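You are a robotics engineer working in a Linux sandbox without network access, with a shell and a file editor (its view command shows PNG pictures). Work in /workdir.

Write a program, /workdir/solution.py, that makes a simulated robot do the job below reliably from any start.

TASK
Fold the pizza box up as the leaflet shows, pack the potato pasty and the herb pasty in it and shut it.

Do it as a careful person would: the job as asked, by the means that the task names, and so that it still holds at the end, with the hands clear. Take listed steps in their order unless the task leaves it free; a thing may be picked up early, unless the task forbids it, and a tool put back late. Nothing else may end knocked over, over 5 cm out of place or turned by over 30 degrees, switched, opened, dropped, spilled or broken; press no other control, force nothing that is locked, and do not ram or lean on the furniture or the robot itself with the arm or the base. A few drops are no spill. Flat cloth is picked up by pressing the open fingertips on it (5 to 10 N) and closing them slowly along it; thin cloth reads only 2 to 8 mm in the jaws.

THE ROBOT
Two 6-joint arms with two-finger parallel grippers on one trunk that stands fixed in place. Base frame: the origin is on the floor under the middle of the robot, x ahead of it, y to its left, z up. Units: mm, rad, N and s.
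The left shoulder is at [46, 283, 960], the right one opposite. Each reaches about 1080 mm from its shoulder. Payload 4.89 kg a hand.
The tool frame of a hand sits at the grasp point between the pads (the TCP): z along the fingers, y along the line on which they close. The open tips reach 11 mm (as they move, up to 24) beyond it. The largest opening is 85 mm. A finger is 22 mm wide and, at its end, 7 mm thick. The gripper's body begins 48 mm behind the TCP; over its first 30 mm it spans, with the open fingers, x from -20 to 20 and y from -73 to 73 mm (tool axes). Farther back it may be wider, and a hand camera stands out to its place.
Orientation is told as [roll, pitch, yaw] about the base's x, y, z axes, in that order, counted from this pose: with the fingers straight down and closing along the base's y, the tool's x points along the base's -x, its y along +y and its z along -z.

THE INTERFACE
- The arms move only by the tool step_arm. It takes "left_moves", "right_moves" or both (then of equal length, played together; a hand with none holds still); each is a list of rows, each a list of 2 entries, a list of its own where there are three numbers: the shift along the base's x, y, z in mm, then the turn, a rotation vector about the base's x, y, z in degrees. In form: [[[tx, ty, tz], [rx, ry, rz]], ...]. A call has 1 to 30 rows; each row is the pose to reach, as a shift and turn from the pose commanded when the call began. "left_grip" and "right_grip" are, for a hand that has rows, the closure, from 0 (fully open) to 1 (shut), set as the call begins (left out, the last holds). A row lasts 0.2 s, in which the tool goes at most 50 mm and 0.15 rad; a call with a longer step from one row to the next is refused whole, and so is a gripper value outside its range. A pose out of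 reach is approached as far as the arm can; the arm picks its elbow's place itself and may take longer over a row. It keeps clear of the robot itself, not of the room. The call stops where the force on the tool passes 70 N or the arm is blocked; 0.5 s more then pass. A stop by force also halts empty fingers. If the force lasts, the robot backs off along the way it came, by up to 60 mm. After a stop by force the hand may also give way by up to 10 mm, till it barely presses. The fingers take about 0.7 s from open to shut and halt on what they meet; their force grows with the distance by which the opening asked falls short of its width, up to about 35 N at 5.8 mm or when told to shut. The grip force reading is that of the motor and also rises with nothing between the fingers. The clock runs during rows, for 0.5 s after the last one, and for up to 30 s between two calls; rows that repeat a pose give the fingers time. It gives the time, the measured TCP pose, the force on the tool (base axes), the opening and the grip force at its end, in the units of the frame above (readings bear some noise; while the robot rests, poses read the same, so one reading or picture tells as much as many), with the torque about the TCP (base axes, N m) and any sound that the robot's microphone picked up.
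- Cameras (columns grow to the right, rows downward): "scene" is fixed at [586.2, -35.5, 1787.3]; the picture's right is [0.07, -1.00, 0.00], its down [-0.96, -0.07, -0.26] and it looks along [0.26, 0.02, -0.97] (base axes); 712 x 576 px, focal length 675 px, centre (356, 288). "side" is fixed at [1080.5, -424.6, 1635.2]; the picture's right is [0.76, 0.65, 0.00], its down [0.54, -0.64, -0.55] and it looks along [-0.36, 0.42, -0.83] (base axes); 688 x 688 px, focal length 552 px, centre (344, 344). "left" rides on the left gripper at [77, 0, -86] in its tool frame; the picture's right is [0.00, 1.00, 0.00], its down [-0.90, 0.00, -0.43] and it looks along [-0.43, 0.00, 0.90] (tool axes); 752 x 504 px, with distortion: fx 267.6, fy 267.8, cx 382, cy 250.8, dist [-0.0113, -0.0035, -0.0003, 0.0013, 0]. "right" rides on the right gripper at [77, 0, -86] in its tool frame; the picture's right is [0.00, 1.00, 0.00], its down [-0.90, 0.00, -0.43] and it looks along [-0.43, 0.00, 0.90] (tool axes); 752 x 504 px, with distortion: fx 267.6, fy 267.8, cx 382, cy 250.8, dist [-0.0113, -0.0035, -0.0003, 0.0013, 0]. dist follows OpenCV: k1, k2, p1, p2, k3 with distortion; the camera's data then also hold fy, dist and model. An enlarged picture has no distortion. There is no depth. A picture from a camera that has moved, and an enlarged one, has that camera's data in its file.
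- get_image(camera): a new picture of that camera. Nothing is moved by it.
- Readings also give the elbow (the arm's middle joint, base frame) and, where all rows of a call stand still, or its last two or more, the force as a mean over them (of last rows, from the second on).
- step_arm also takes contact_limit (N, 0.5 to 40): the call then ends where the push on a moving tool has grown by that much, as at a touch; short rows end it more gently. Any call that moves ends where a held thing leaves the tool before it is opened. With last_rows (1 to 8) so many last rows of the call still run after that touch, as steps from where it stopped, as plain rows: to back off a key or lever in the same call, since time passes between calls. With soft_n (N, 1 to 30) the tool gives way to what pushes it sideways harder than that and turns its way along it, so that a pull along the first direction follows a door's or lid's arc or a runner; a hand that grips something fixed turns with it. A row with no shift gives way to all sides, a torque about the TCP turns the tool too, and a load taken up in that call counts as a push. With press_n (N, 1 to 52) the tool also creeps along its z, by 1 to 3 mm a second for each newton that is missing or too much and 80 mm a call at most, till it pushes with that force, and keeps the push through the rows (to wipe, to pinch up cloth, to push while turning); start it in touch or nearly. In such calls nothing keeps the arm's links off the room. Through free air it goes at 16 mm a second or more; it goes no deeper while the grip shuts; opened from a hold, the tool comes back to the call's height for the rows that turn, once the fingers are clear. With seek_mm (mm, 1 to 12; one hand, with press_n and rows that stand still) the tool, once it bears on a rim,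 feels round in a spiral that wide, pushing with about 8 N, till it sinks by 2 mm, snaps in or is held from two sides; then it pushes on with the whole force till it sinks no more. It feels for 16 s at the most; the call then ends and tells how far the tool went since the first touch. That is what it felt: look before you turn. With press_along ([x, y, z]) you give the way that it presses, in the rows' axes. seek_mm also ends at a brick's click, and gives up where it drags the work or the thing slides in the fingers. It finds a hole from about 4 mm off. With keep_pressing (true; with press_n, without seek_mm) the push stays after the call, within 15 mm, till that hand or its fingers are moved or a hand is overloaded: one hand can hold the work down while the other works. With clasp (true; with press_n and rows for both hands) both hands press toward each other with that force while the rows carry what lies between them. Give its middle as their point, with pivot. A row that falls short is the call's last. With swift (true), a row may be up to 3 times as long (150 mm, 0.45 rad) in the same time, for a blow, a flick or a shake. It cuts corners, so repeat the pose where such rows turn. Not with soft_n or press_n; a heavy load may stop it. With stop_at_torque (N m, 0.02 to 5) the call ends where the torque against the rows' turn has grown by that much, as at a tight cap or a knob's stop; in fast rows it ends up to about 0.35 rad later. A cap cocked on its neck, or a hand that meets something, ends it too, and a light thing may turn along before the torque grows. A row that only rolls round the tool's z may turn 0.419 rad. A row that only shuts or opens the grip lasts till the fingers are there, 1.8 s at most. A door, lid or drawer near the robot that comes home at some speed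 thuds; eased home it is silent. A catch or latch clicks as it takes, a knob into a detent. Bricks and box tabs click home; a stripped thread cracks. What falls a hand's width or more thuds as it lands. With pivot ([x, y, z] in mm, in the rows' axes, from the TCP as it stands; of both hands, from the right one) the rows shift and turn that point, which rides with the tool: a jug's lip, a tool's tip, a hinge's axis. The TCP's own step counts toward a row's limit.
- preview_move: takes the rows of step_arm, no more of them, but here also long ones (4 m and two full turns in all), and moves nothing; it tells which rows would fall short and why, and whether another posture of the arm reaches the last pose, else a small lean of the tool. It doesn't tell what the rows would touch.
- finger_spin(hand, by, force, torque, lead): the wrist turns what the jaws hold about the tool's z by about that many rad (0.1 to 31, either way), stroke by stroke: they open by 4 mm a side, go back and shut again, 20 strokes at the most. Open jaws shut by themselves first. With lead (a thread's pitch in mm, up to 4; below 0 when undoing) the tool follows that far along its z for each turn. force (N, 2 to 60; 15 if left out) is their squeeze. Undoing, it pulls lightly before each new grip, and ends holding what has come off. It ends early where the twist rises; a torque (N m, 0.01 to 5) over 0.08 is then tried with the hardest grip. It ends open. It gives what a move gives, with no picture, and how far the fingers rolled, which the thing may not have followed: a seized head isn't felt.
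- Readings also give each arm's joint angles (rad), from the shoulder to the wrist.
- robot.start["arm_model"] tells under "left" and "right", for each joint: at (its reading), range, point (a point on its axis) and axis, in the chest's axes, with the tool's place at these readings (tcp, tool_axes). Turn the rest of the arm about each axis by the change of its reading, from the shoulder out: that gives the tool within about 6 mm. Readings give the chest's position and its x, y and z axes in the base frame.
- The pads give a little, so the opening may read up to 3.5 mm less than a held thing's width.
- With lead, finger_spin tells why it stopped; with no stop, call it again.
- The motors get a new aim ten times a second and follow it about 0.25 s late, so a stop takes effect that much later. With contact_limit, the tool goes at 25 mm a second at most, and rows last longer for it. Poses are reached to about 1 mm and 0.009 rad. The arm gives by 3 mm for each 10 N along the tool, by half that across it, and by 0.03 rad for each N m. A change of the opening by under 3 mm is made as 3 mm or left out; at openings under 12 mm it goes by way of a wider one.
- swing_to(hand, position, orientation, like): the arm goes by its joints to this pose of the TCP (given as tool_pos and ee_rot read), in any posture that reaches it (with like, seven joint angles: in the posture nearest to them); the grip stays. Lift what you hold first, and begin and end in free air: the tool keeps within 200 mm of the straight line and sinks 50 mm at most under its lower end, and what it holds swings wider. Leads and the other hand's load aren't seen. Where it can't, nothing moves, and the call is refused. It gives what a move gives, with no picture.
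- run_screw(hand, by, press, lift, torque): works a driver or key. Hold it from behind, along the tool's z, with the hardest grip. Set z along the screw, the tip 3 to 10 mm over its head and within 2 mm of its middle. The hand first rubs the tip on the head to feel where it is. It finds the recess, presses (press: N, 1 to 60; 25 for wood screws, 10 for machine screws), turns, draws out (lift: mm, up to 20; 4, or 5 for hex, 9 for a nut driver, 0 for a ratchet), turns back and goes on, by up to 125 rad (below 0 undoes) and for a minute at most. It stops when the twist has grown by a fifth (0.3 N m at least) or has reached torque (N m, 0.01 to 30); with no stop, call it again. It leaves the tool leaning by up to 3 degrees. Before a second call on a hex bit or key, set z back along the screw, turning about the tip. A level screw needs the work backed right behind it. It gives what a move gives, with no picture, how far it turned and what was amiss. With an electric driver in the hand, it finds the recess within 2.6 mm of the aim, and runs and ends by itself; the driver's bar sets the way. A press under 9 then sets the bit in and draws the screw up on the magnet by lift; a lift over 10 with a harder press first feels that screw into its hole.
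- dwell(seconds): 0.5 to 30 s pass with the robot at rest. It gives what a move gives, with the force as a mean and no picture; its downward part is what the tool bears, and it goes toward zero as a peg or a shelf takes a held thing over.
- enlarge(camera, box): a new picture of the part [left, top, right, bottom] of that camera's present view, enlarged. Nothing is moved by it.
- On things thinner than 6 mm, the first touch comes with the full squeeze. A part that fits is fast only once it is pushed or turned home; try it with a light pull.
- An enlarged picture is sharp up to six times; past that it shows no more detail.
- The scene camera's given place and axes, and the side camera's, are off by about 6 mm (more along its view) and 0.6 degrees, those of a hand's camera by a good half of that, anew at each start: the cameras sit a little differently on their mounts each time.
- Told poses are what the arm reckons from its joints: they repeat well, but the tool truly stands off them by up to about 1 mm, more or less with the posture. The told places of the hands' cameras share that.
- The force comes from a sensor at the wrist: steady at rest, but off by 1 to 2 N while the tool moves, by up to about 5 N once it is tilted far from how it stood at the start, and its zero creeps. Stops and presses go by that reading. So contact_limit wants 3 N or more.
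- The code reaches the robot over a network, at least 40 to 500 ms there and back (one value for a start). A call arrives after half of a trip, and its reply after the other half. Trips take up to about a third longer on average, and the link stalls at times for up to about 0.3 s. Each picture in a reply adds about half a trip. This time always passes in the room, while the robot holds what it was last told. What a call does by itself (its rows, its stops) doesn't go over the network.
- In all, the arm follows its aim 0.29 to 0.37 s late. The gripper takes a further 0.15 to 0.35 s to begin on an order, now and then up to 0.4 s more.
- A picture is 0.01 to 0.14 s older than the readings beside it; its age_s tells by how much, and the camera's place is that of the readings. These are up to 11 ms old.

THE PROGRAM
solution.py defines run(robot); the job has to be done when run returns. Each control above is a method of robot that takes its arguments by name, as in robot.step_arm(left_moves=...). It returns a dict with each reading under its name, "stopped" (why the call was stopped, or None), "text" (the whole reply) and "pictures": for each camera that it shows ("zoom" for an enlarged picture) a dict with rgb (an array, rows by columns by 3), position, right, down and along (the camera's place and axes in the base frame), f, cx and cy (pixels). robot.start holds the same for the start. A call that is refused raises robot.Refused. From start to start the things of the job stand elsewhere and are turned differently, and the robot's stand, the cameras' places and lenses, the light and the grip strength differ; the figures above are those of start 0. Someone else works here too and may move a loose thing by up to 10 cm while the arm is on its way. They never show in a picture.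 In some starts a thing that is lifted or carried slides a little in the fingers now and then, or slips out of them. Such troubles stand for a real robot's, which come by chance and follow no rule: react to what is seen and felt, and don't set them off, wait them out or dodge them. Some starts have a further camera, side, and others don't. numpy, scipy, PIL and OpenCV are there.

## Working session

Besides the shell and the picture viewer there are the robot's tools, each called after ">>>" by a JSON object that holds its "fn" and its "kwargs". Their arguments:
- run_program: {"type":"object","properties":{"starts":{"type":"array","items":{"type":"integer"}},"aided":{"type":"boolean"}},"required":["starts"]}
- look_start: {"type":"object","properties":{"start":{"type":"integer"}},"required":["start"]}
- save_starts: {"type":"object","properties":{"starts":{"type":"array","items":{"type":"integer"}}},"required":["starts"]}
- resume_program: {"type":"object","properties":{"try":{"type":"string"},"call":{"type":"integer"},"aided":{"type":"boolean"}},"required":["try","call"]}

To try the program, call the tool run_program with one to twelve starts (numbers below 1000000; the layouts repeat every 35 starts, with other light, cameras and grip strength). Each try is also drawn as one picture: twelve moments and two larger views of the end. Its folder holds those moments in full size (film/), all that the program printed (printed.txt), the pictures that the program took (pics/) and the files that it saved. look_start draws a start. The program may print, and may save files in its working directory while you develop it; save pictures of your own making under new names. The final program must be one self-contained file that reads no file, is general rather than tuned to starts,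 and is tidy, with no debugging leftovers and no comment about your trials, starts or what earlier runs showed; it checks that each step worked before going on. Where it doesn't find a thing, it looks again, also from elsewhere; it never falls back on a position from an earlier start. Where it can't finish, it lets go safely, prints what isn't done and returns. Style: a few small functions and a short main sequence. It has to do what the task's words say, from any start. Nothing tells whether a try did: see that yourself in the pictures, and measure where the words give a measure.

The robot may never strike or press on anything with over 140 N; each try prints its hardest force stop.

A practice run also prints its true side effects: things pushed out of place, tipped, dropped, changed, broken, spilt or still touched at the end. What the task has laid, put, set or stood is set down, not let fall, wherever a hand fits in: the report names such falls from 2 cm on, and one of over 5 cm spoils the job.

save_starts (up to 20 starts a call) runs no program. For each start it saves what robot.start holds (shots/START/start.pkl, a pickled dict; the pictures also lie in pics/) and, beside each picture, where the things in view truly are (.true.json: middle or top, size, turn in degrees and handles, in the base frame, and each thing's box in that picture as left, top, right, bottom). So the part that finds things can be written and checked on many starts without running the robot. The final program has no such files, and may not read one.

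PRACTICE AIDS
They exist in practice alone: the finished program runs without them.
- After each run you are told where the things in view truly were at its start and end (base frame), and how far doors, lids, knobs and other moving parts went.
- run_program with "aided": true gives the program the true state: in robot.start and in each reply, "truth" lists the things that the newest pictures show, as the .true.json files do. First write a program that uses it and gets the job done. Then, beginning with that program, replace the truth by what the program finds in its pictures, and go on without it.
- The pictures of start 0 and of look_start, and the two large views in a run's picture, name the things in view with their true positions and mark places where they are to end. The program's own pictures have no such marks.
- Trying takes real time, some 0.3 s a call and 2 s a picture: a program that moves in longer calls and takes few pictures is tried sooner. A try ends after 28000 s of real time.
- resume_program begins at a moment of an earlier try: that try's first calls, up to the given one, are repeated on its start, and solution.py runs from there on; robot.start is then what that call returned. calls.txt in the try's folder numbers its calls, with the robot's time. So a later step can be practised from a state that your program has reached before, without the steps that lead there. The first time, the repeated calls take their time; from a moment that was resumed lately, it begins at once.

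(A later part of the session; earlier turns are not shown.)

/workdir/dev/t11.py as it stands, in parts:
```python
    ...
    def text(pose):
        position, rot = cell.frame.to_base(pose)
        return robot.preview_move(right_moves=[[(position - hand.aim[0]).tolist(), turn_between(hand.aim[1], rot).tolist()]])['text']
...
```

>>> {"fn": "run_program", "kwargs": {"starts": [209,244,161,157,150,155,148,144,170,145,169,140]}}

```text
start 209: the program ran to its end; ended at 666 s after 325 calls; force stops 0; side effects: none; picture: runs/064_start209/film.png
truly, at the start (base frame, mm): pizza box middle [815.0, 282.0, 741.0], turned 176.0 degrees; potato pasty middle [1001.0, -252.0, 763.0], turned 42.0 degrees; pizza box inside top [815.0, 280.0, 743.0], turned 176.0 degrees; herb pasty middle [941.0, -172.0, 763.0], turned 33.0 degrees; pizza box right side middle [709.0, 289.0, 741.0], turned to 0.0 degrees (shut 90.0, open 0.0); pizza box right back ear middle [702.0, 178.0, 741.0], turned to 0.0 degrees (shut 90.0, open 0.0); pizza box right front ear middle [717.0, 401.0, 741.0], turned to -0.0 degrees (shut 90.0, open 0.0); pizza box right lid wing middle [705.0, 68.0, 741.0], turned to 0.0 degrees (shut 90.0, open 0.0); pizza box back wall middle [808.0, 171.0, 741.0], turned to -0.0 degrees (shut 90.0, open 0.0); pizza box front wall middle [823.0, 393.0, 741.0], turned to -0.0 degrees (shut 90.0, open 0.0); pizza box wall top middle [825.0, 420.0, 741.0], turned to -0.0 degrees (shut 90.0, open 0.0); pizza box inner wall middle [827.0, 448.0, 741.0], turned to 0.0 degrees (shut 90.0, open 0.0); pizza box lid middle [801.0, 65.0, 741.0], turned to 0.0 degrees (shut 90.0, open 0.0)
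truly, at the end (base frame, mm): pizza box middle [732.0, 86.0, 741.0], turned -5.0 degrees; potato pasty middle [735.0, 69.0, 754.0], turned -9.0 degrees; pizza box inside top [732.0, 88.0, 743.0], turned -5.0 degrees; herb pasty middle [740.0, 141.0, 754.0], turned -6.0 degrees; pizza box left back ear middle [685.0, 174.0, 766.0], turned to 90.1 degrees (shut 90.0, open 0.0); pizza box back wall middle [740.0, 172.0, 766.0], turned to 90.5 degrees (shut 90.0, open 0.0)
truly, parts that move: pizza box right side turns from 90 (shut) to 0 (open) degrees: 0 at the start, 0 to 136 on the way, 89.5 at the end; pizza box right back ear turns from 90 (shut) to 0 (open) degrees: 0 at the start, -3 to 157.7 on the way, 90.8 at the end; pizza box right front ear turns from 90 (shut) to 0 (open) degrees: -0 at the start, -3.1 to 158.4 on the way, 89.6 at the end; pizza box right lid wing turns from 90 (shut) to 0 (open) degrees: 0 at the start, 0 to 98.8 on the way, 87.8 at the end; pizza box back wall turns from 90 (shut) to 0 (open) degrees: -0 at the start, -0.2 to 90.5 on the way, 90.5 at the end; pizza box front wall turns from 90 (shut) to 0 (open) degrees: -0 at the start, -0 to 90.6 on the way, 89.4 at the end; pizza box wall top turns from 90 (shut) to 0 (open) degrees: -0 at the start, -0 to 95.1 on the way, 93.2 at the end; pizza box inner wall turns from 90 (shut) to 0 (open) degrees: 0 at the start, 0 to 114.5 on the way, 86 at the end
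The box is folded, packed and shut.

start 244: the program ran to its end; ended at 615 s after 322 calls; force stops 0; side effects: none; picture: runs/064_start244/film.png
truly, at the start (base frame, mm): pizza box middle [815.0, 282.0, 741.0], turned 176.0 degrees; potato pasty middle [1001.0, -252.0, 763.0], turned 42.0 degrees; pizza box inside top [815.0, 280.0, 743.0], turned 176.0 degrees; herb pasty middle [941.0, -172.0, 763.0], turned 33.0 degrees; pizza box right side middle [709.0, 289.0, 741.0], turned to 0.0 degrees (shut 90.0, open 0.0); pizza box right back ear middle [702.0, 178.0, 741.0], turned to 0.0 degrees (shut 90.0, open 0.0); pizza box right front ear middle [717.0, 401.0, 741.0], turned to -0.0 degrees (shut 90.0, open 0.0); pizza box right lid wing middle [705.0, 68.0, 741.0], turned to 0.0 degrees (shut 90.0, open 0.0); pizza box back wall middle [808.0, 171.0, 741.0], turned to -0.0 degrees (shut 90.0, open 0.0); pizza box front wall middle [823.0, 393.0, 741.0], turned to -0.0 degrees (shut 90.0, open 0.0); pizza box wall top middle [825.0, 420.0, 741.0], turned to -0.0 degrees (shut 90.0, open 0.0); pizza box inner wall middle [827.0, 448.0, 741.0], turned to 0.0 degrees (shut 90.0, open 0.0); pizza box lid middle [801.0, 65.0, 741.0], turned to 0.0 degrees (shut 90.0, open 0.0); pizza box lid flap middle [794.0, -36.0, 741.0], turned to 0.0 degrees (shut 90.0, open 0.0); pizza box left side middle [921.0, 274.0, 741.0], turned to 0.0 degrees (shut 90.0, open 0.0)
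truly, at the end (base frame, mm): pizza box middle [733.0, 89.0, 741.0], turned -2.0 degrees; potato pasty middle [741.0, 77.0, 754.0], turned -4.0 degrees; pizza box inside top [733.0, 91.0, 743.0], turned -2.0 degrees; herb pasty middle [739.0, 145.0, 754.0], turned -1.0 degrees; pizza box left back ear middle [682.0, 173.0, 766.0], turned to 92.3 degrees (shut 90.0, open 0.0); pizza box back wall middle [736.0, 175.0, 766.0], turned to 90.5 degrees (shut 90.0, open 0.0)
truly, parts that move: pizza box right side turns from 90 (shut) to 0 (open) degrees: 0 at the start, 0 to 136.8 on the way, 90.8 at the end; pizza box right back ear turns from 90 (shut) to 0 (open) degrees: 0 at the start, -4.7 to 156.6 on the way, 90.4 at the end; pizza box right front ear turns from 90 (shut) to 0 (open) degrees: -0 at the start, -4.8 to 158.8 on the way, 89.6 at the end; pizza box right lid wing turns from 90 (shut) to 0 (open) degrees: 0 at the start, 0 to 103.4 on the way, 88 at the end; pizza box back wall turns from 90 (shut) to 0 (open) degrees: -0 at the start, -0.2 to 90.5 on the way, 90.5 at the end; pizza box front wall turns from 90 (shut) to 0 (open) degrees: -0 at the start, -0 to 91 on the way, 89.4 at the end; pizza box wall top turns from 90 (shut) to 0 (open) degrees: -0 at the start, -0 to 95.1 on the way, 93.2 at the end; pizza box inner wall turns from 90 (shut) to 0 (open) degrees: 0 at the start, 0 to 110.7 on the way, 85.9 at the end
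The box is folded, packed and shut.

start 161: the program ran to its end; ended at 679 s after 327 calls; force stops 0; side effects: none; picture: runs/064_start161/film.png
truly, at the start (base frame, mm): pizza box middle [807.0, 214.0, 741.0], turned -6.0 degrees; potato pasty middle [855.0, -229.0, 763.0], turned -8.0 degrees; pizza box inside top [807.0, 215.0, 743.0], turned -6.0 degrees; herb pasty middle [878.0, -132.0, 763.0], turned -17.0 degrees; pizza box left back ear middle [712.0, 334.0, 741.0], turned to 0.0 degrees (shut 90.0, open 0.0); pizza box left side middle [701.0, 224.0, 741.0], turned to 0.0 degrees (shut 90.0, open 0.0); pizza box left lid wing middle [733.0, 442.0, 741.0], turned to 0.0 degrees (shut 90.0, open 0.0); pizza box left front ear middle [690.0, 112.0, 741.0], turned to -0.0 degrees (shut 90.0, open 0.0); pizza box back wall middle [818.0, 324.0, 741.0], turned to -0.0 degrees (shut 90.0, open 0.0); pizza box lid middle [828.0, 430.0, 741.0], turned to 0.0 degrees (shut 90.0, open 0.0); pizza box front wall middle [796.0, 103.0, 741.0], turned to -0.0 degrees (shut 90.0, open 0.0); pizza box wall top middle [793.0, 75.0, 741.0], turned to -0.0 degrees (shut 90.0, open 0.0); cooling board middle [866.0, -181.0, 746.0], turned -13.0 degrees; pizza box inner wall middle [791.0, 48.0, 741.0], turned to 0.0 degrees (shut 90.0, open 0.0); pizza box right back ear middle [923.0, 313.0, 741.0], turned to 0.0 degrees (shut 90.0, open 0.0); pizza box right side middle [913.0, 203.0, 741.0], turned to 0.0 degrees (shut 90.0, open 0.0)
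truly, at the end (base frame, mm): pizza box middle [681.0, 90.0, 741.0], turned -6.0 degrees; potato pasty middle [692.0, 145.0, 754.0], turned 1.0 degrees; pizza box inside top [681.0, 92.0, 743.0], turned -6.0 degrees; herb pasty middle [685.0, 75.0, 754.0], turned -8.0 degrees; pizza box left back ear middle [636.0, 178.0, 766.0], turned to 91.0 degrees (shut 90.0, open 0.0); pizza box back wall middle [690.0, 176.0, 766.0], turned to 90.5 degrees (shut 90.0, open 0.0); pizza box left lid wing middle [604.0, 100.0, 770.0], turned to 87.9 degrees (shut 90.0, open 0.0); pizza box left side middle [600.0, 98.0, 766.0], turned to 89.9 degrees (shut 90.0, open 0.0)
truly, parts that move: pizza box left back ear turns from 90 (shut) to 0 (open) degrees: 0 at the start, -4.4 to 158.6 on the way, 91 at the end; pizza box left side turns from 90 (shut) to 0 (open) degrees: 0 at the start, 0 to 136.6 on the way, 89.9 at the end; pizza box left lid wing turns from 90 (shut) to 0 (open) degrees: 0 at the start, 0 to 102.7 on the way, 87.9 at the end; pizza box left front ear turns from 90 (shut) to 0 (open) degrees: -0 at the start, -4.4 to 158.2 on the way, 89.6 at the end; pizza box back wall turns from 90 (shut) to 0 (open) degrees: -0 at the start, -0.5 to 90.5 on the way, 90.5 at the end; pizza box lid turns from 90 (shut) to 0 (open) degrees: 0 at the start, -0.9 to 90.7 on the way, 90.7 at the end; pizza box front wall turns from 90 (shut) to 0 (open) degrees: -0 at the start, -0 to 91.1 on the way, 89.4 at the end; pizza box wall top turns from 90 (shut) to 0 (open) degrees: -0 at the start, -0 to 95.1 on the way, 93.2 at the end
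The box is folded, packed and shut.

start 157: the program ran to its end; ended at 585 s after 302 calls; force stops 0; side effects: none; picture: runs/064_start157/film.png
truly, at the start (base frame, mm): pizza box middle [803.0, 240.0, 741.0], turned 9.0 degrees; potato pasty middle [735.0, -180.0, 763.0], turned -33.0 degrees; pizza box inside top [802.0, 242.0, 743.0], turned 9.0 degrees; herb pasty middle [796.0, -101.0, 763.0], turned -42.0 degrees; pizza box left back ear middle [681.0, 334.0, 741.0], turned to 0.0 degrees (shut 90.0, open 0.0); pizza box left lid wing middle [675.0, 444.0, 741.0], turned to 0.0 degrees (shut 90.0, open 0.0); pizza box left side middle [698.0, 224.0, 741.0], turned to 0.0 degrees (shut 90.0, open 0.0); pizza box lid middle [770.0, 455.0, 741.0], turned to 0.0 degrees (shut 90.0, open 0.0); pizza box back wall middle [786.0, 350.0, 741.0], turned to -0.0 degrees (shut 90.0, open 0.0); pizza box lid flap middle [755.0, 555.0, 741.0], turned to 0.0 degrees (shut 90.0, open 0.0); pizza box left front ear middle [715.0, 113.0, 741.0], turned to -0.0 degrees (shut 90.0, open 0.0); pizza box right lid wing middle [864.0, 472.0, 741.0], turned to 0.0 degrees (shut 90.0, open 0.0); pizza box right back ear middle [891.0, 365.0, 741.0], turned to 0.0 degrees (shut 90.0, open 0.0); pizza box front wall middle [819.0, 130.0, 741.0], turned to -0.0 degrees (shut 90.0, open 0.0)
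truly, at the end (base frame, mm): pizza box middle [686.0, 91.0, 741.0], turned -2.0 degrees; potato pasty middle [691.0, 146.0, 754.0], turned -1.0 degrees; pizza box inside top [686.0, 93.0, 743.0], turned -2.0 degrees; herb pasty middle [686.0, 78.0, 754.0], turned -2.0 degrees; pizza box left back ear middle [635.0, 175.0, 766.0], turned to 93.1 degrees (shut 90.0, open 0.0); pizza box back wall middle [690.0, 178.0, 766.0], turned to 90.6 degrees (shut 90.0, open 0.0); cooling board middle [765.0, -140.0, 746.0], turned -38.0 degrees; pizza box left lid wing middle [608.0, 96.0, 771.0], turned to 87.8 degrees (shut 90.0, open 0.0); pizza box left side middle [604.0, 95.0, 766.0], turned to 89.5 degrees (shut 90.0, open 0.0); pizza box right back ear middle [743.0, 171.0, 766.0], turned to 92.3 degrees (shut 90.0, open 0.0)
truly, parts that move: pizza box left back ear turns from 90 (shut) to 0 (open) degrees: 0 at the start, -2 to 161.1 on the way, 93.1 at the end; pizza box left lid wing turns from 90 (shut) to 0 (open) degrees: 0 at the start, 0 to 99.1 on the way, 87.8 at the end; pizza box left side turns from 90 (shut) to 0 (open) degrees: 0 at the start, 0 to 135.4 on the way, 89.5 at the end; pizza box lid turns from 90 (shut) to 0 (open) degrees: 0 at the start, -1 to 89.5 on the way, 89.5 at the end; pizza box back wall turns from 90 (shut) to 0 (open) degrees: -0 at the start, -0.1 to 90.6 on the way, 90.6 at the end; pizza box lid flap turns from 90 (shut) to 0 (open) degrees: 0 at the start, 0 to 169.1 on the way, 98.8 at the end; pizza box left front ear turns from 90 (shut) to 0 (open) degrees: -0 at the start, -2.1 to 156.2 on the way, 89.6 at the end; pizza box right lid wing turns from 90 (shut) to 0 (open) degrees: 0 at the start, 0 to 99.1 on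 the way, 88 at the end
The box is folded, packed and shut.

start 150: the program ran to its end; ended at 573 s after 302 calls; force stops 0; side effects: none; picture: runs/064_start150/film.png
truly, at the start (base frame, mm): pizza box middle [793.0, 204.0, 741.0], turned 4.0 degrees; potato pasty middle [997.0, -175.0, 763.0], turned -118.0 degrees; pizza box inside top [793.0, 206.0, 743.0], turned 4.0 degrees; herb pasty middle [1081.0, -229.0, 763.0], turned -127.0 degrees; pizza box left back ear middle [680.0, 308.0, 741.0], turned to 0.0 degrees (shut 90.0, open 0.0); pizza box left side middle [687.0, 197.0, 741.0], turned to 0.0 degrees (shut 90.0, open 0.0); pizza box left lid wing middle [682.0, 418.0, 741.0], turned to 0.0 degrees (shut 90.0, open 0.0); pizza box left front ear middle [695.0, 85.0, 741.0], turned to -0.0 degrees (shut 90.0, open 0.0); pizza box back wall middle [786.0, 315.0, 741.0], turned to -0.0 degrees (shut 90.0, open 0.0); pizza box lid middle [778.0, 421.0, 741.0], turned to 0.0 degrees (shut 90.0, open 0.0); pizza box front wall middle [801.0, 93.0, 741.0], turned to -0.0 degrees (shut 90.0, open 0.0)
truly, at the end (base frame, mm): pizza box middle [733.0, 89.0, 741.0], turned -5.0 degrees; potato pasty middle [745.0, 145.0, 754.0], turned 176.0 degrees; pizza box inside top [733.0, 91.0, 743.0], turned -5.0 degrees; herb pasty middle [744.0, 74.0, 754.0], turned 172.0 degrees; pizza box left back ear middle [687.0, 177.0, 766.0], turned to 90.4 degrees (shut 90.0, open 0.0); pizza box back wall middle [741.0, 175.0, 766.0], turned to 90.5 degrees (shut 90.0, open 0.0)
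truly, parts that move: pizza box left back ear turns from 90 (shut) to 0 (open) degrees: 0 at the start, -4.6 to 159.6 on the way, 90.4 at the end; pizza box left side turns from 90 (shut) to 0 (open) degrees: 0 at the start, 0 to 136.7 on the way, 90.1 at the end; pizza box left lid wing turns from 90 (shut) to 0 (open) degrees: 0 at the start, 0 to 102.6 on the way, 87.9 at the end; pizza box left front ear turns from 90 (shut) to 0 (open) degrees: -0 at the start, -4.6 to 155.6 on the way, 89.6 at the end; pizza box back wall turns from 90 (shut) to 0 (open) degrees: -0 at the start, -0.1 to 90.5 on the way, 90.5 at the end; pizza box lid turns from 90 (shut) to 0 (open) degrees: 0 at the start, -1 to 89.9 on the way, 89.9 at the end; pizza box front wall turns from 90 (shut) to 0 (open) degrees: -0 at the start, -0 to 90.6 on the way, 89.4 at the end; pizza box lid flap turns from 90 (shut) to 0 (open) degrees: 0 at the start, 0 to 168.8 on the way, 98.7 at the end
The box is folded, packed and shut.

start 155: the program ran to its end; ended at 668 s after 307 calls; force stops 0; side effects: none; picture: runs/064_start155/film.png
truly, at the start (base frame, mm): pizza box middle [828.0, 238.0, 741.0], turned 50.0 degrees; potato pasty middle [817.0, -87.0, 763.0], turned -62.0 degrees; pizza box inside top [827.0, 239.0, 743.0], turned 50.0 degrees; herb pasty middle [909.0, -48.0, 763.0], turned -71.0 degrees; pizza box lid flap middle [583.0, 441.0, 741.0], turned to -0.0 degrees (shut 90.0, open 0.0); pizza box left lid wing middle [597.0, 304.0, 741.0], turned to 0.0 degrees (shut 90.0, open 0.0); pizza box lid middle [661.0, 376.0, 741.0], turned to -0.0 degrees (shut 90.0, open 0.0); cooling board middle [863.0, -68.0, 746.0], turned -67.0 degrees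; pizza box left back ear middle [676.0, 227.0, 741.0], turned to 0.0 degrees (shut 90.0, open 0.0); pizza box right lid wing middle [720.0, 452.0, 741.0], turned to 0.0 degrees (shut 90.0, open 0.0); pizza box back wall middle [743.0, 309.0, 741.0], turned to -0.0 degrees (shut 90.0, open 0.0); pizza box right back ear middle [811.0, 390.0, 741.0], turned to 0.0 degrees (shut 90.0, open 0.0); pizza box left front ear middle [847.0, 84.0, 741.0], turned to -0.0 degrees (shut 90.0, open 0.0); pizza box left side middle [761.0, 156.0, 741.0], turned to 0.0 degrees (shut 90.0, open 0.0)
truly, at the end (base frame, mm): pizza box middle [730.0, 93.0, 741.0], turned -2.0 degrees; potato pasty middle [733.0, 149.0, 754.0], turned 5.0 degrees; pizza box inside top [730.0, 95.0, 743.0], turned -2.0 degrees; herb pasty middle [730.0, 82.0, 754.0], turned -2.0 degrees; pizza box left back ear middle [678.0, 176.0, 766.0], turned to 93.7 degrees (shut 90.0, open 0.0); pizza box back wall middle [732.0, 179.0, 766.0], turned to 90.5 degrees (shut 90.0, open 0.0)
truly, parts that move: pizza box lid flap turns from 90 (shut) to 0 (open) degrees: -0 at the start, -0 to 167.5 on the way, 98.3 at the end; pizza box left lid wing turns from 90 (shut) to 0 (open) degrees: 0 at the start, 0 to 95.8 on the way, 87.8 at the end; pizza box lid turns from 90 (shut) to 0 (open) degrees: -0 at the start, -1 to 90.3 on the way, 90.3 at the end; pizza box left back ear turns from 90 (shut) to 0 (open) degrees: 0 at the start, -2 to 161.1 on the way, 93.7 at the end; pizza box right lid wing turns from 90 (shut) to 0 (open) degrees: 0 at the start, 0 to 103.4 on the way, 88 at the end; pizza box back wall turns from 90 (shut) to 0 (open) degrees: -0 at the start, -0.1 to 90.5 on the way, 90.5 at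 the end; pizza box right back ear turns from 90 (shut) to 0 (open) degrees: 0 at the start, -5.8 to 155.1 on the way, 90 at the end; pizza box left front ear turns from 90 (shut) to 0 (open) degrees: -0 at the start, -2 to 160.5 on the way, 89.6 at the end
The box is folded, packed and shut.

start 148: the program ran to its end; ended at 616 s after 324 calls; force stops 0; side effects: none; picture: runs/064_start148/film.png
truly, at the start (base frame, mm): pizza box middle [769.0, -17.0, 741.0], turned -29.0 degrees; potato pasty middle [994.0, -292.0, 763.0], turned 71.0 degrees; pizza box inside top [770.0, -15.0, 743.0], turned -29.0 degrees; herb pasty middle [902.0, -251.0, 763.0], turned 62.0 degrees; pizza box left side middle [676.0, 35.0, 741.0], turned to 0.0 degrees (shut 90.0, open 0.0); pizza box left back ear middle [731.0, 132.0, 741.0], turned to 0.0 degrees (shut 90.0, open 0.0); pizza box left front ear middle [622.0, -63.0, 741.0], turned to -0.0 degrees (shut 90.0, open 0.0); pizza box left lid wing middle [793.0, 223.0, 741.0], turned to 0.0 degrees (shut 90.0, open 0.0); pizza box inner wall middle [688.0, -162.0, 741.0], turned to 0.0 degrees (shut 90.0, open 0.0); pizza box back wall middle [823.0, 81.0, 741.0], turned to -0.0 degrees (shut 90.0, open 0.0); pizza box front wall middle [715.0, -114.0, 741.0], turned to -0.0 degrees (shut 90.0, open 0.0); pizza box wall top middle [701.0, -138.0, 741.0], turned to -0.0 degrees (shut 90.0, open 0.0); pizza box right front ear middle [807.0, -166.0, 741.0], turned to -0.0 degrees (shut 90.0, open 0.0); pizza box lid middle [875.0, 173.0, 741.0], turned to 0.0 degrees (shut 90.0, open 0.0); cooling board middle [948.0, -272.0, 746.0], turned 66.0 degrees
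truly, at the end (base frame, mm): pizza box middle [727.0, 86.0, 741.0], turned -10.0 degrees; potato pasty middle [724.0, 73.0, 754.0], turned -14.0 degrees; pizza box inside top [727.0, 88.0, 743.0], turned -10.0 degrees; herb pasty middle [734.0, 144.0, 754.0], turned -6.0 degrees; pizza box left back ear middle [688.0, 177.0, 766.0], turned to 91.6 degrees (shut 90.0, open 0.0); pizza box back wall middle [742.0, 171.0, 766.0], turned to 90.5 degrees (shut 90.0, open 0.0)
truly, parts that move: pizza box left side turns from 90 (shut) to 0 (open) degrees: 0 at the start, 0 to 136.2 on the way, 89.9 at the end; pizza box left back ear turns from 90 (shut) to 0 (open) degrees: 0 at the start, -3.5 to 159.1 on the way, 91.6 at the end; pizza box left front ear turns from 90 (shut) to 0 (open) degrees: -0 at the start, -3.5 to 158.4 on the way, 89.6 at the end; pizza box left lid wing turns from 90 (shut) to 0 (open) degrees: 0 at the start, 0 to 103.4 on the way, 87.9 at the end; pizza box inner wall turns from 90 (shut) to 0 (open) degrees: 0 at the start, 0 to 110.4 on the way, 86 at the end; pizza box back wall turns from 90 (shut) to 0 (open) degrees: -0 at the start, -0.1 to 90.6 on the way, 90.5 at the end; pizza box front wall turns from 90 (shut) to 0 (open) degrees: -0 at the start, -0 to 91.7 on the way, 89.4 at the end; pizza box wall top turns from 90 (shut) to 0 (open) degrees: -0 at the start, -0 to 95.1 on the way, 93.2 at the end
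The box is folded, packed and shut.

start 144: the program ran to its end; ended at 604 s after 299 calls; force stops 0; side effects: none; picture: runs/064_start144/film.png
truly, at the start (base frame, mm): pizza box middle [796.0, 174.0, 741.0], turned 13.0 degrees; potato pasty middle [979.0, -122.0, 763.0], turned 129.0 degrees; pizza box inside top [796.0, 176.0, 743.0], turned 13.0 degrees; herb pasty middle [896.0, -178.0, 763.0], turned 120.0 degrees; pizza box left lid wing middle [653.0, 367.0, 741.0], turned to 0.0 degrees (shut 90.0, open 0.0); pizza box lid middle [747.0, 386.0, 741.0], turned to 0.0 degrees (shut 90.0, open 0.0); pizza box lid flap middle [724.0, 484.0, 741.0], turned to 0.0 degrees (shut 90.0, open 0.0); pizza box left back ear middle [668.0, 258.0, 741.0], turned to 0.0 degrees (shut 90.0, open 0.0); pizza box back wall middle [771.0, 282.0, 741.0], turned to -0.0 degrees (shut 90.0, open 0.0); pizza box right lid wing middle [840.0, 411.0, 741.0], turned to 0.0 degrees (shut 90.0, open 0.0); pizza box right back ear middle [874.0, 306.0, 741.0], turned to 0.0 degrees (shut 90.0, open 0.0); pizza box left side middle [693.0, 150.0, 741.0], turned to 0.0 degrees (shut 90.0, open 0.0); cooling board middle [937.0, -150.0, 746.0], turned 124.0 degrees; pizza box left front ear middle [719.0, 40.0, 741.0], turned to -0.0 degrees (shut 90.0, open 0.0); pizza box right side middle [900.0, 198.0, 741.0], turned to 0.0 degrees (shut 90.0, open 0.0)
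truly, at the end (base frame, mm): pizza box middle [686.0, 86.0, 741.0], turned -6.0 degrees; potato pasty middle [696.0, 68.0, 754.0], turned 172.0 degrees; pizza box inside top [686.0, 88.0, 743.0], turned -6.0 degrees; herb pasty middle [698.0, 142.0, 754.0], turned 176.0 degrees; pizza box left back ear middle [640.0, 174.0, 766.0], turned to 90.6 degrees (shut 90.0, open 0.0); pizza box back wall middle [694.0, 172.0, 766.0], turned to 90.5 degrees (shut 90.0, open 0.0); pizza box left lid wing middle [609.0, 95.0, 771.0], turned to 87.8 degrees (shut 90.0, open 0.0); pizza box left side middle [605.0, 94.0, 766.0], turned to 89.6 degrees (shut 90.0, open 0.0)
truly, parts that move: pizza box left lid wing turns from 90 (shut) to 0 (open) degrees: 0 at the start, 0 to 102.7 on the way, 87.8 at the end; pizza box lid turns from 90 (shut) to 0 (open) degrees: 0 at the start, -1 to 89.6 on the way, 89.6 at the end; pizza box lid flap turns from 90 (shut) to 0 (open) degrees: 0 at the start, 0 to 169.7 on the way, 99.3 at the end; pizza box left back ear turns from 90 (shut) to 0 (open) degrees: 0 at the start, -3.2 to 160.5 on the way, 90.6 at the end; pizza box back wall turns from 90 (shut) to 0 (open) degrees: -0 at the start, -0.4 to 90.5 on the way, 90.5 at the end; pizza box right lid wing turns from 90 (shut) to 0 (open) degrees: 0 at the start, 0 to 97.3 on the way, 87.8 at the end; pizza box right back ear turns from 90 (shut) to 0 (open) degrees: 0 at the start, -3.3 to 159.3 on the way, 91.3 at the end; pizza box left side turns from 90 (shut) to 0 (open) degrees: 0 at the start, 0 to 136.1 on the way, 89.6 at the end
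The box is folded, packed and shut.

start 170: the program ran to its end; ended at 599 s after 296 calls; force stops 0; side effects: none; picture: runs/064_start170/film.png
truly, at the start (base frame, mm): pizza box middle [811.0, 26.0, 741.0], turned -6.0 degrees; potato pasty middle [873.0, -340.0, 763.0], turned 22.0 degrees; pizza box inside top [811.0, 28.0, 743.0], turned -6.0 degrees; herb pasty middle [843.0, -245.0, 763.0], turned 13.0 degrees; pizza box left back ear middle [717.0, 148.0, 741.0], turned to 0.0 degrees (shut 90.0, open 0.0); pizza box left side middle [706.0, 37.0, 741.0], turned to 0.0 degrees (shut 90.0, open 0.0); pizza box left lid wing middle [739.0, 256.0, 741.0], turned to 0.0 degrees (shut 90.0, open 0.0); cooling board middle [858.0, -292.0, 746.0], turned 17.0 degrees; pizza box back wall middle [823.0, 137.0, 741.0], turned to -0.0 degrees (shut 90.0, open 0.0); pizza box inner wall middle [794.0, -139.0, 741.0], turned to 0.0 degrees (shut 90.0, open 0.0); pizza box left front ear middle [694.0, -74.0, 741.0], turned to -0.0 degrees (shut 90.0, open 0.0); pizza box lid middle [834.0, 242.0, 741.0], turned to 0.0 degrees (shut 90.0, open 0.0); pizza box wall top middle [797.0, -112.0, 741.0], turned to -0.0 degrees (shut 90.0, open 0.0); pizza box front wall middle [800.0, -84.0, 741.0], turned to -0.0 degrees (shut 90.0, open 0.0); pizza box lid flap middle [844.0, 343.0, 741.0], turned to 0.0 degrees (shut 90.0, open 0.0)
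truly, at the end (base frame, mm): pizza box middle [685.0, 86.0, 741.0], turned -6.0 degrees; potato pasty middle [695.0, 71.0, 754.0], turned -9.0 degrees; pizza box inside top [686.0, 88.0, 743.0], turned -6.0 degrees; herb pasty middle [700.0, 142.0, 754.0], turned -1.0 degrees; pizza box left back ear middle [640.0, 175.0, 766.0], turned to 90.1 degrees (shut 90.0, open 0.0); pizza box back wall middle [694.0, 172.0, 766.0], turned to 90.5 degrees (shut 90.0, open 0.0); pizza box left lid wing middle [608.0, 96.0, 771.0], turned to 87.8 degrees (shut 90.0, open 0.0); pizza box left side middle [604.0, 95.0, 766.0], turned to 89.8 degrees (shut 90.0, open 0.0)
truly, parts that move: pizza box left back ear turns from 90 (shut) to 0 (open) degrees: 0 at the start, -6.1 to 159 on the way, 90.1 at the end; pizza box left side turns from 90 (shut) to 0 (open) degrees: 0 at the start, 0 to 137.5 on the way, 89.8 at the end; pizza box left lid wing turns from 90 (shut) to 0 (open) degrees: 0 at the start, 0 to 100.5 on the way, 87.8 at the end; pizza box back wall turns from 90 (shut) to 0 (open) degrees: -0 at the start, -0.1 to 90.5 on the way, 90.5 at the end; pizza box inner wall turns from 90 (shut) to 0 (open) degrees: 0 at the start, 0 to 110.1 on the way, 85.8 at the end; pizza box left front ear turns from 90 (shut) to 0 (open) degrees: -0 at the start, -6.1 to 156.7 on the way, 89.6 at the end; pizza box lid turns from 90 (shut) to 0 (open) degrees: 0 at the start, -1 to 89.7 on the way, 89.7 at the end; pizza box wall top turns from 90 (shut) to 0 (open) degrees: -0 at the start, -0 to 97.7 on the way, 93.3 at the end
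The box is folded, packed and shut.

start 145: the program ran to its end; ended at 596 s after 280 calls; force stops 0; side effects: none; picture: runs/064_start145/film.png
truly, at the start (base frame, mm): pizza box middle [777.0, 70.0, 741.0], turned -17.0 degrees; potato pasty middle [935.0, -233.0, 763.0], turned 87.0 degrees; pizza box inside top [778.0, 71.0, 743.0], turned -17.0 degrees; herb pasty middle [836.0, -220.0, 763.0], turned 78.0 degrees; pizza box left side middle [676.0, 101.0, 741.0], turned to 0.0 degrees (shut 90.0, open 0.0); pizza box left back ear middle [709.0, 207.0, 741.0], turned to 0.0 degrees (shut 90.0, open 0.0); pizza box left front ear middle [643.0, -6.0, 741.0], turned to -0.0 degrees (shut 90.0, open 0.0); pizza box left lid wing middle [752.0, 309.0, 741.0], turned to 0.0 degrees (shut 90.0, open 0.0); pizza box back wall middle [811.0, 176.0, 741.0], turned to -0.0 degrees (shut 90.0, open 0.0); cooling board middle [886.0, -226.0, 746.0], turned 82.0 degrees; pizza box inner wall middle [728.0, -89.0, 741.0], turned to 0.0 degrees (shut 90.0, open 0.0); pizza box front wall middle [744.0, -37.0, 741.0], turned to -0.0 degrees (shut 90.0, open 0.0); pizza box lid middle [842.0, 277.0, 741.0], turned to 0.0 degrees (shut 90.0, open 0.0); pizza box wall top middle [736.0, -63.0, 741.0], turned to -0.0 degrees (shut 90.0, open 0.0); pizza box right side middle [879.0, 38.0, 741.0], turned to 0.0 degrees (shut 90.0, open 0.0); pizza box right back ear middle [912.0, 144.0, 741.0], turned to 0.0 degrees (shut 90.0, open 0.0)
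truly, at the end (base frame, mm): pizza box middle [679.0, 90.0, 741.0], turned -4.0 degrees; potato pasty middle [682.0, 76.0, 754.0], turned -5.0 degrees; pizza box inside top [679.0, 92.0, 743.0], turned -4.0 degrees; herb pasty middle [682.0, 145.0, 754.0], turned -3.0 degrees; pizza box left back ear middle [630.0, 175.0, 766.0], turned to 92.7 degrees (shut 90.0, open 0.0); pizza box back wall middle [684.0, 176.0, 766.0], turned to 90.6 degrees (shut 90.0, open 0.0); pizza box left lid wing middle [601.0, 96.0, 771.0], turned to 87.8 degrees (shut 90.0, open 0.0); pizza box left side middle [597.0, 95.0, 766.0], turned to 89.5 degrees (shut 90.0, open 0.0); pizza box right back ear middle [737.0, 169.0, 766.0], turned to 91.8 degrees (shut 90.0, open 0.0)
truly, parts that move: pizza box left side turns from 90 (shut) to 0 (open) degrees: 0 at the start, 0 to 136.7 on the way, 89.5 at the end; pizza box left back ear turns from 90 (shut) to 0 (open) degrees: 0 at the start, -4.4 to 159.5 on the way, 92.7 at the end; pizza box left front ear turns from 90 (shut) to 0 (open) degrees: -0 at the start, -4.5 to 157.2 on the way, 89.6 at the end; pizza box left lid wing turns from 90 (shut) to 0 (open) degrees: 0 at the start, 0 to 98 on the way, 87.8 at the end; pizza box back wall turns from 90 (shut) to 0 (open) degrees: -0 at the start, -0.1 to 90.6 on the way, 90.6 at the end; pizza box inner wall turns from 90 (shut) to 0 (open) degrees: 0 at the start, 0 to 113.8 on the way, 86 at the end; pizza box front wall turns from 90 (shut) to 0 (open) degrees: -0 at the start, -0 to 91.5 on the way, 89.4 at the end; pizza box lid turns from 90 (shut) to 0 (open) degrees: 0 at the start, -1 to 90 on the way, 90 at the end
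The box is folded, packed and shut.

start 169: the program ran to its end; ended at 621 s after 304 calls; force stops 0; side effects: none; picture: runs/064_start169/film.png
truly, at the start (base frame, mm): pizza box middle [837.0, 221.0, 741.0], turned -9.0 degrees; potato pasty middle [996.0, -62.0, 763.0], turned 148.0 degrees; pizza box inside top [837.0, 222.0, 743.0], turned -9.0 degrees; herb pasty middle [935.0, -141.0, 763.0], turned 139.0 degrees; pizza box left back ear middle [748.0, 346.0, 741.0], turned to 0.0 degrees (shut 90.0, open 0.0); pizza box left side middle [732.0, 236.0, 741.0], turned to 0.0 degrees (shut 90.0, open 0.0); pizza box left lid wing middle [774.0, 453.0, 741.0], turned to 0.0 degrees (shut 90.0, open 0.0); pizza box back wall middle [853.0, 331.0, 741.0], turned to -0.0 degrees (shut 90.0, open 0.0); pizza box left front ear middle [715.0, 125.0, 741.0], turned to -0.0 degrees (shut 90.0, open 0.0); pizza box lid middle [869.0, 436.0, 741.0], turned to 0.0 degrees (shut 90.0, open 0.0); pizza box front wall middle [820.0, 111.0, 741.0], turned to -0.0 degrees (shut 90.0, open 0.0); pizza box wall top middle [816.0, 83.0, 741.0], turned to -0.0 degrees (shut 90.0, open 0.0); pizza box lid flap middle [884.0, 536.0, 741.0], turned to 0.0 degrees (shut 90.0, open 0.0); pizza box right back ear middle [958.0, 315.0, 741.0], turned to 0.0 degrees (shut 90.0, open 0.0); pizza box inner wall middle [812.0, 56.0, 741.0], turned to 0.0 degrees (shut 90.0, open 0.0); pizza box right side middle [942.0, 205.0, 741.0], turned to 0.0 degrees (shut 90.0, open 0.0)
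truly, at the end (base frame, mm): pizza box middle [735.0, 86.0, 741.0], turned -9.0 degrees; potato pasty middle [739.0, 72.0, 754.0], turned 171.0 degrees; pizza box inside top [736.0, 88.0, 743.0], turned -9.0 degrees; herb pasty middle [744.0, 144.0, 754.0], turned 172.0 degrees; pizza box left back ear middle [694.0, 176.0, 766.0], turned to 90.8 degrees (shut 90.0, open 0.0)
truly, parts that move: pizza box left back ear turns from 90 (shut) to 0 (open) degrees: 0 at the start, -3.8 to 158.8 on the way, 90.8 at the end; pizza box left side turns from 90 (shut) to 0 (open) degrees: 0 at the start, 0 to 136.4 on the way, 89.6 at the end; pizza box left lid wing turns from 90 (shut) to 0 (open) degrees: 0 at the start, 0 to 104.2 on the way, 87.8 at the end; pizza box back wall turns from 90 (shut) to 0 (open) degrees: -0 at the start, -0.1 to 90.5 on the way, 90.5 at the end; pizza box left front ear turns from 90 (shut) to 0 (open) degrees: -0 at the start, -3.9 to 158.9 on the way, 89.6 at the end; pizza box lid turns from 90 (shut) to 0 (open) degrees: 0 at the start, -1 to 89.7 on the way, 89.7 at the end; pizza box front wall turns from 90 (shut) to 0 (open) degrees: -0 at the start, -0 to 91.1 on the way, 89.4 at the end; pizza box wall top turns from 90 (shut) to 0 (open) degrees: -0 at the start, -0 to 95.1 on the way, 93.2 at the end
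The box is folded, packed and shut.

start 140: the program ran to its end; ended at 608 s after 299 calls; force stops 0; side effects: none; picture: runs/064_start140/film.png
truly, at the start (base frame, mm): pizza box middle [786.0, 38.0, 741.0], turned 4.0 degrees; potato pasty middle [869.0, -239.0, 763.0], turned -105.0 degrees; pizza box inside top [786.0, 40.0, 743.0], turned 4.0 degrees; herb pasty middle [963.0, -274.0, 763.0], turned -114.0 degrees; pizza box left lid wing middle [673.0, 251.0, 741.0], turned to 0.0 degrees (shut 90.0, open 0.0); pizza box lid middle [769.0, 255.0, 741.0], turned to 0.0 degrees (shut 90.0, open 0.0); pizza box lid flap middle [762.0, 356.0, 741.0], turned to 0.0 degrees (shut 90.0, open 0.0); pizza box left back ear middle [672.0, 140.0, 741.0], turned to 0.0 degrees (shut 90.0, open 0.0); pizza box back wall middle [778.0, 149.0, 741.0], turned to -0.0 degrees (shut 90.0, open 0.0); pizza box right lid wing middle [865.0, 265.0, 741.0], turned to 0.0 degrees (shut 90.0, open 0.0); pizza box left side middle [680.0, 30.0, 741.0], turned to 0.0 degrees (shut 90.0, open 0.0); pizza box right back ear middle [883.0, 157.0, 741.0], turned to 0.0 degrees (shut 90.0, open 0.0); cooling board middle [916.0, -257.0, 746.0], turned -110.0 degrees; pizza box inner wall middle [799.0, -128.0, 741.0], turned to 0.0 degrees (shut 90.0, open 0.0); pizza box left front ear middle [689.0, -82.0, 741.0], turned to -0.0 degrees (shut 90.0, open 0.0); pizza box wall top middle [797.0, -101.0, 741.0], turned to -0.0 degrees (shut 90.0, open 0.0)
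truly, at the end (base frame, mm): pizza box middle [685.0, 91.0, 741.0], turned -4.0 degrees; potato pasty middle [686.0, 148.0, 754.0], turned 175.0 degrees; pizza box inside top [685.0, 93.0, 743.0], turned -4.0 degrees; herb pasty middle [680.0, 80.0, 754.0], turned 177.0 degrees; pizza box left back ear middle [636.0, 177.0, 766.0], turned to 92.1 degrees (shut 90.0, open 0.0); pizza box back wall middle [690.0, 178.0, 766.0], turned to 90.5 degrees (shut 90.0, open 0.0); pizza box left lid wing middle [607.0, 98.0, 771.0], turned to 87.8 degrees (shut 90.0, open 0.0); pizza box left side middle [603.0, 96.0, 766.0], turned to 89.5 degrees (shut 90.0, open 0.0); pizza box right back ear middle [743.0, 171.0, 765.0], turned to 91.4 degrees (shut 90.0, open 0.0)
truly, parts that move: pizza box left lid wing turns from 90 (shut) to 0 (open) degrees: 0 at the start, 0 to 101.9 on the way, 87.8 at the end; pizza box lid turns from 90 (shut) to 0 (open) degrees: 0 at the start, -1 to 89.7 on the way, 89.7 at the end; pizza box lid flap turns from 90 (shut) to 0 (open) degrees: 0 at the start, 0 to 167.1 on the way, 97.9 at the end; pizza box left back ear turns from 90 (shut) to 0 (open) degrees: 0 at the start, -1.9 to 160.9 on the way, 92.1 at the end; pizza box back wall turns from 90 (shut) to 0 (open) degrees: -0 at the start, -0.1 to 90.6 on the way, 90.5 at the end; pizza box right lid wing turns from 90 (shut) to 0 (open) degrees: 0 at the start, 0 to 101.8 on the way, 88.1 at the end; pizza box left side turns from 90 (shut) to 0 (open) degrees: 0 at the start, 0 to 135.3 on the way, 89.5 at the end; pizza box right back ear turns from 90 (shut) to 0 (open) degrees: 0 at the start, -6.3 to 155.6 on the way, 91.4 at the end
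The box is folded, packed and shut.
```

```bash
cd /workdir; cmp solution.py dev/final_064.py && echo same; python3 - <<'E'
import glob,re
from PIL import Image,ImageDraw
ds=sorted(glob.glob('runs/064_*'))
W=Image.new('RGB',(1500,4*250*1),'black')
for i,d in enumerate(ds):
    k=[l.split()[3] for l in open(d+'/calls.txt') if len(l.split())>3]
    s=''.join({'step_arm':'s','get_image':'I','dwell':'d','preview_move':'p'}.get(x,'?') for x in k)
    print(d,[m.count('dddd') for m in re.findall(r'III([sd]{4,})',s)],'scene pics',len(glob.glob(d+'/pics/*_scene.png')),'right pics',len(glob.glob(d+'/pics/*_right.png')))
    a=Image.open(sorted(glob.glob(d+'/pics/*_right.png'))[-1]).convert('RGB').crop((206,40,556,390)).resize((250,250))
    b=Image.open(sorted(glob.glob(d+'/film/*.png'))[-1]).convert('RGB').resize((250,250))
    x,y=i%3*500,i//3*250; W.paste(a,(x,y)); W.paste(b,(x+250,y)); ImageDraw.Draw(W).text((x+4,y+4),d[9:],fill='yellow')
W.save('/tmp/m.png')
E
```

```text
same
runs/064_start140 [4, 2] scene pics 4 right pics 13
runs/064_start144 [1, 1] scene pics 4 right pics 15
runs/064_start145 [1, 3] scene pics 4 right pics 13
runs/064_start148 [2, 1, 3] scene pics 5 right pics 19
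runs/064_start150 [2, 1] scene pics 4 right pics 15
runs/064_start155 [2, 1] scene pics 4 right pics 15
runs/064_start157 [3, 2] scene pics 4 right pics 13
runs/064_start161 [3, 2] scene pics 4 right pics 13
runs/064_start169 [1, 2] scene pics 4 right pics 15
runs/064_start170 [3, 3] scene pics 4 right pics 13
runs/064_start209 [1, 2] scene pics 4 right pics 13
runs/064_start244 [1, 2] scene pics 4 right pics 13
```

View /tmp/m.png

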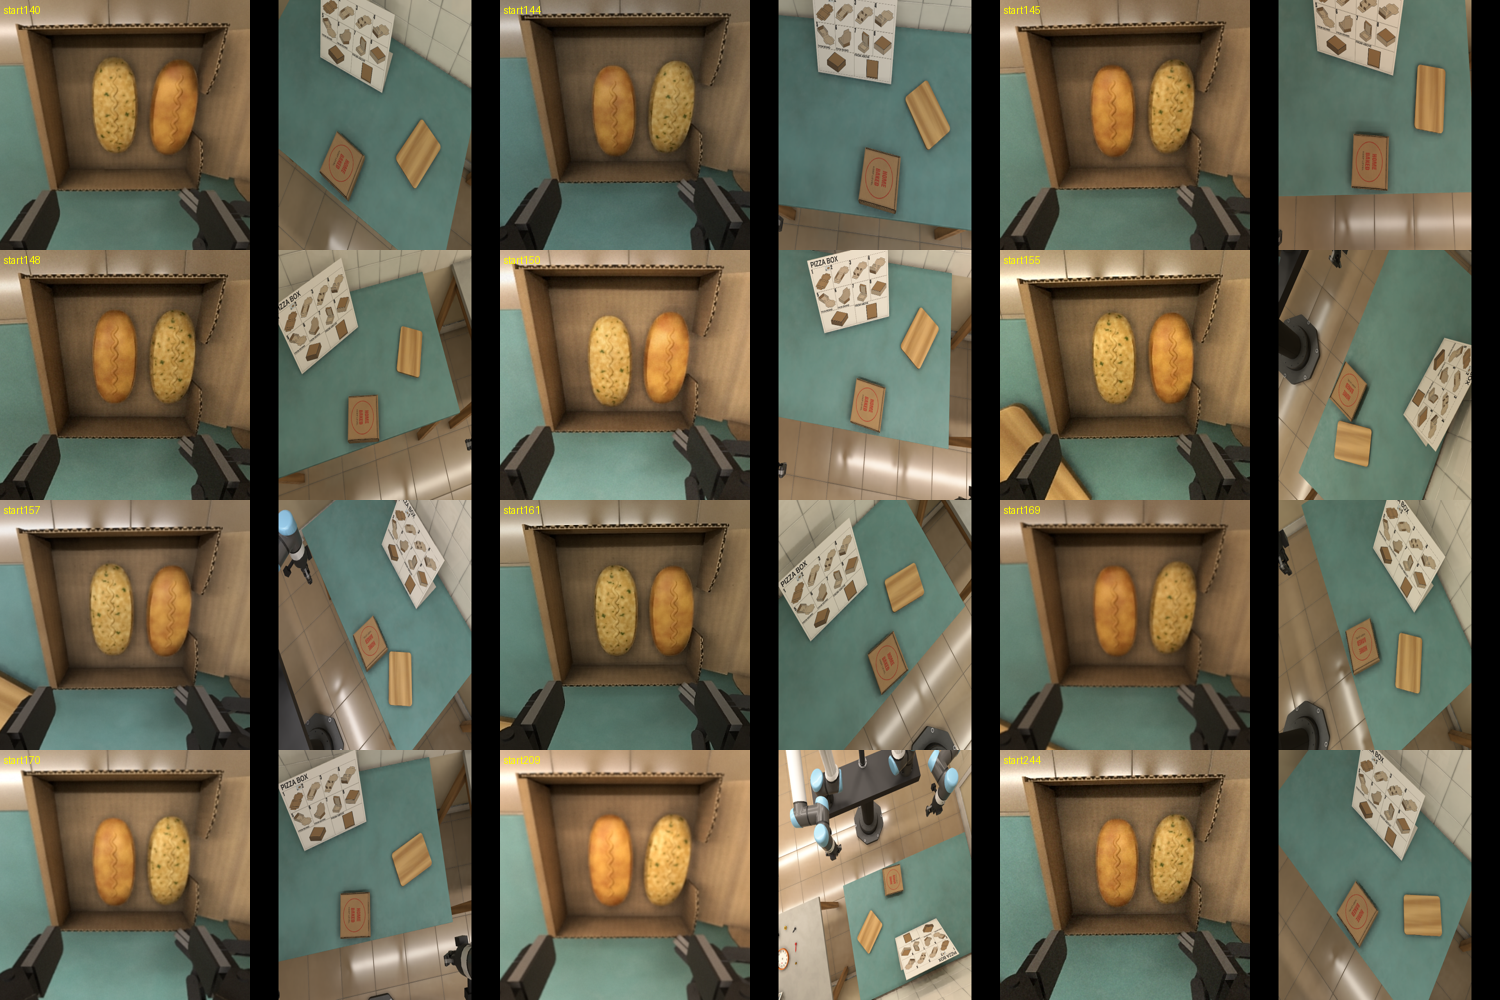

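```bash
cd /workdir && cmp solution.py dev/final_064.py && echo same && wc -l solution.py && ls runs/064_start148 runs/064_start148/pics runs/064_start148/film && cat runs/064_start148/printed.txt && tail -n 90 runs/064_start148/calls.txt | cut -c1-220
```

```text
same
1211 solution.py
runs/064_start148:
calls.txt
film
film.png
pics
printed.txt
solution.py

runs/064_start148/film:
00_0s.png
01_24s.png
02_62s.png
03_84s.png
04_114s.png
05_153s.png
06_223s.png
07_279s.png
08_349s.png
09_422s.png
10_547s.png
11_616s.png

runs/064_start148/pics:
000_left.json
000_left.png
000_right.json
000_right.png
000_scene.json
000_scene.png
000_side.json
000_side.png
002_scene.json
002_scene.png
004_left.json
004_left.png
007_left.json
007_left.png
009_left.json
009_left.png
018_left.json
018_left.png
027_left.json
027_left.png
168_left.json
168_left.png
217_scene.json
217_scene.png
220_right.json
220_right.png
223_right.json
223_right.png
224_right.json
224_right.png
225_right.json
225_right.png
244_right.json
244_right.png
250_right.json
250_right.png
253_scene.json
253_scene.png
256_right.json
256_right.png
259_right.json
259_right.png
260_right.json
260_right.png
261_right.json
261_right.png
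274_right.json
274_right.png
280_right.json
280_right.png
286_scene.json
286_scene.png
295_right.json
295_right.png
302_right.json
302_right.png
303_right.json
303_right.png
304_right.json
304_right.png
329_right.json
329_right.png
336_right.json
336_right.png
The box is folded, packed and shut.
235 474.5 s step_arm
236 476.8 s step_arm
237 478.2 s step_arm
238 479.5 s step_arm
239 481.3 s step_arm
240 481.5 s get_image
241 483.6 s step_arm
242 484.7 s step_arm
243 487.5 s step_arm
244 488.9 s step_arm
245 492.0 s step_arm
246 492.2 s get_image
247 492.9 s preview_move
248 493.1 s preview_move
249 493.2 s preview_move
250 493.4 s preview_move
251 493.6 s preview_move
252 493.8 s preview_move
253 494.0 s preview_move
254 496.4 s step_arm
255 496.6 s get_image
256 497.2 s preview_move
257 497.4 s preview_move
258 497.6 s preview_move
259 497.8 s preview_move
260 498.0 s preview_move
261 499.1 s step_arm
262 499.3 s get_image
263 499.9 s get_image
264 500.3 s get_image
265 502.5 s step_arm
266 505.6 s step_arm
267 506.6 s step_arm
268 508.7 s step_arm
269 510.1 s step_arm
270 511.3 s dwell
271 512.5 s dwell
272 513.7 s dwell
273 514.9 s dwell
274 516.1 s step_arm
275 517.9 s step_arm
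276 519.2 s dwell
277 520.3 s dwell
278 521.5 s dwell
279 522.7 s dwell
280 524.6 s step_arm
281 526.9 s step_arm
282 528.0 s dwell
283 529.2 s dwell
284 530.4 s dwell
285 531.6 s dwell
286 533.0 s step_arm
287 538.1 s step_arm
288 538.2 s get_image
289 540.4 s step_arm
290 542.6 s step_arm
291 544.1 s step_arm
292 545.3 s step_arm
293 546.7 s step_arm
294 546.9 s get_image
295 549.1 s step_arm
296 551.3 s step_arm
297 552.5 s step_arm
298 554.5 s step_arm
299 556.5 s step_arm
300 559.4 s step_arm
301 563.7 s step_arm
302 564.7 s step_arm
303 567.1 s step_arm
304 569.4 s step_arm
305 572.2 s step_arm
306 573.8 s step_arm
307 576.6 s step_arm
308 577.9 s step_arm
309 579.9 s step_arm
310 581.3 s step_arm
311 582.7 s step_arm
312 585.9 s step_arm
313 587.8 s step_arm
314 593.8 s step_arm
315 595.1 s step_arm
316 596.4 s step_arm
317 597.9 s step_arm
318 600.3 s step_arm
319 601.7 s step_arm
320 603.1 s step_arm
321 604.8 s step_arm
322 611.0 s step_arm
323 612.3 s step_arm
324 616.1 s step_arm
```

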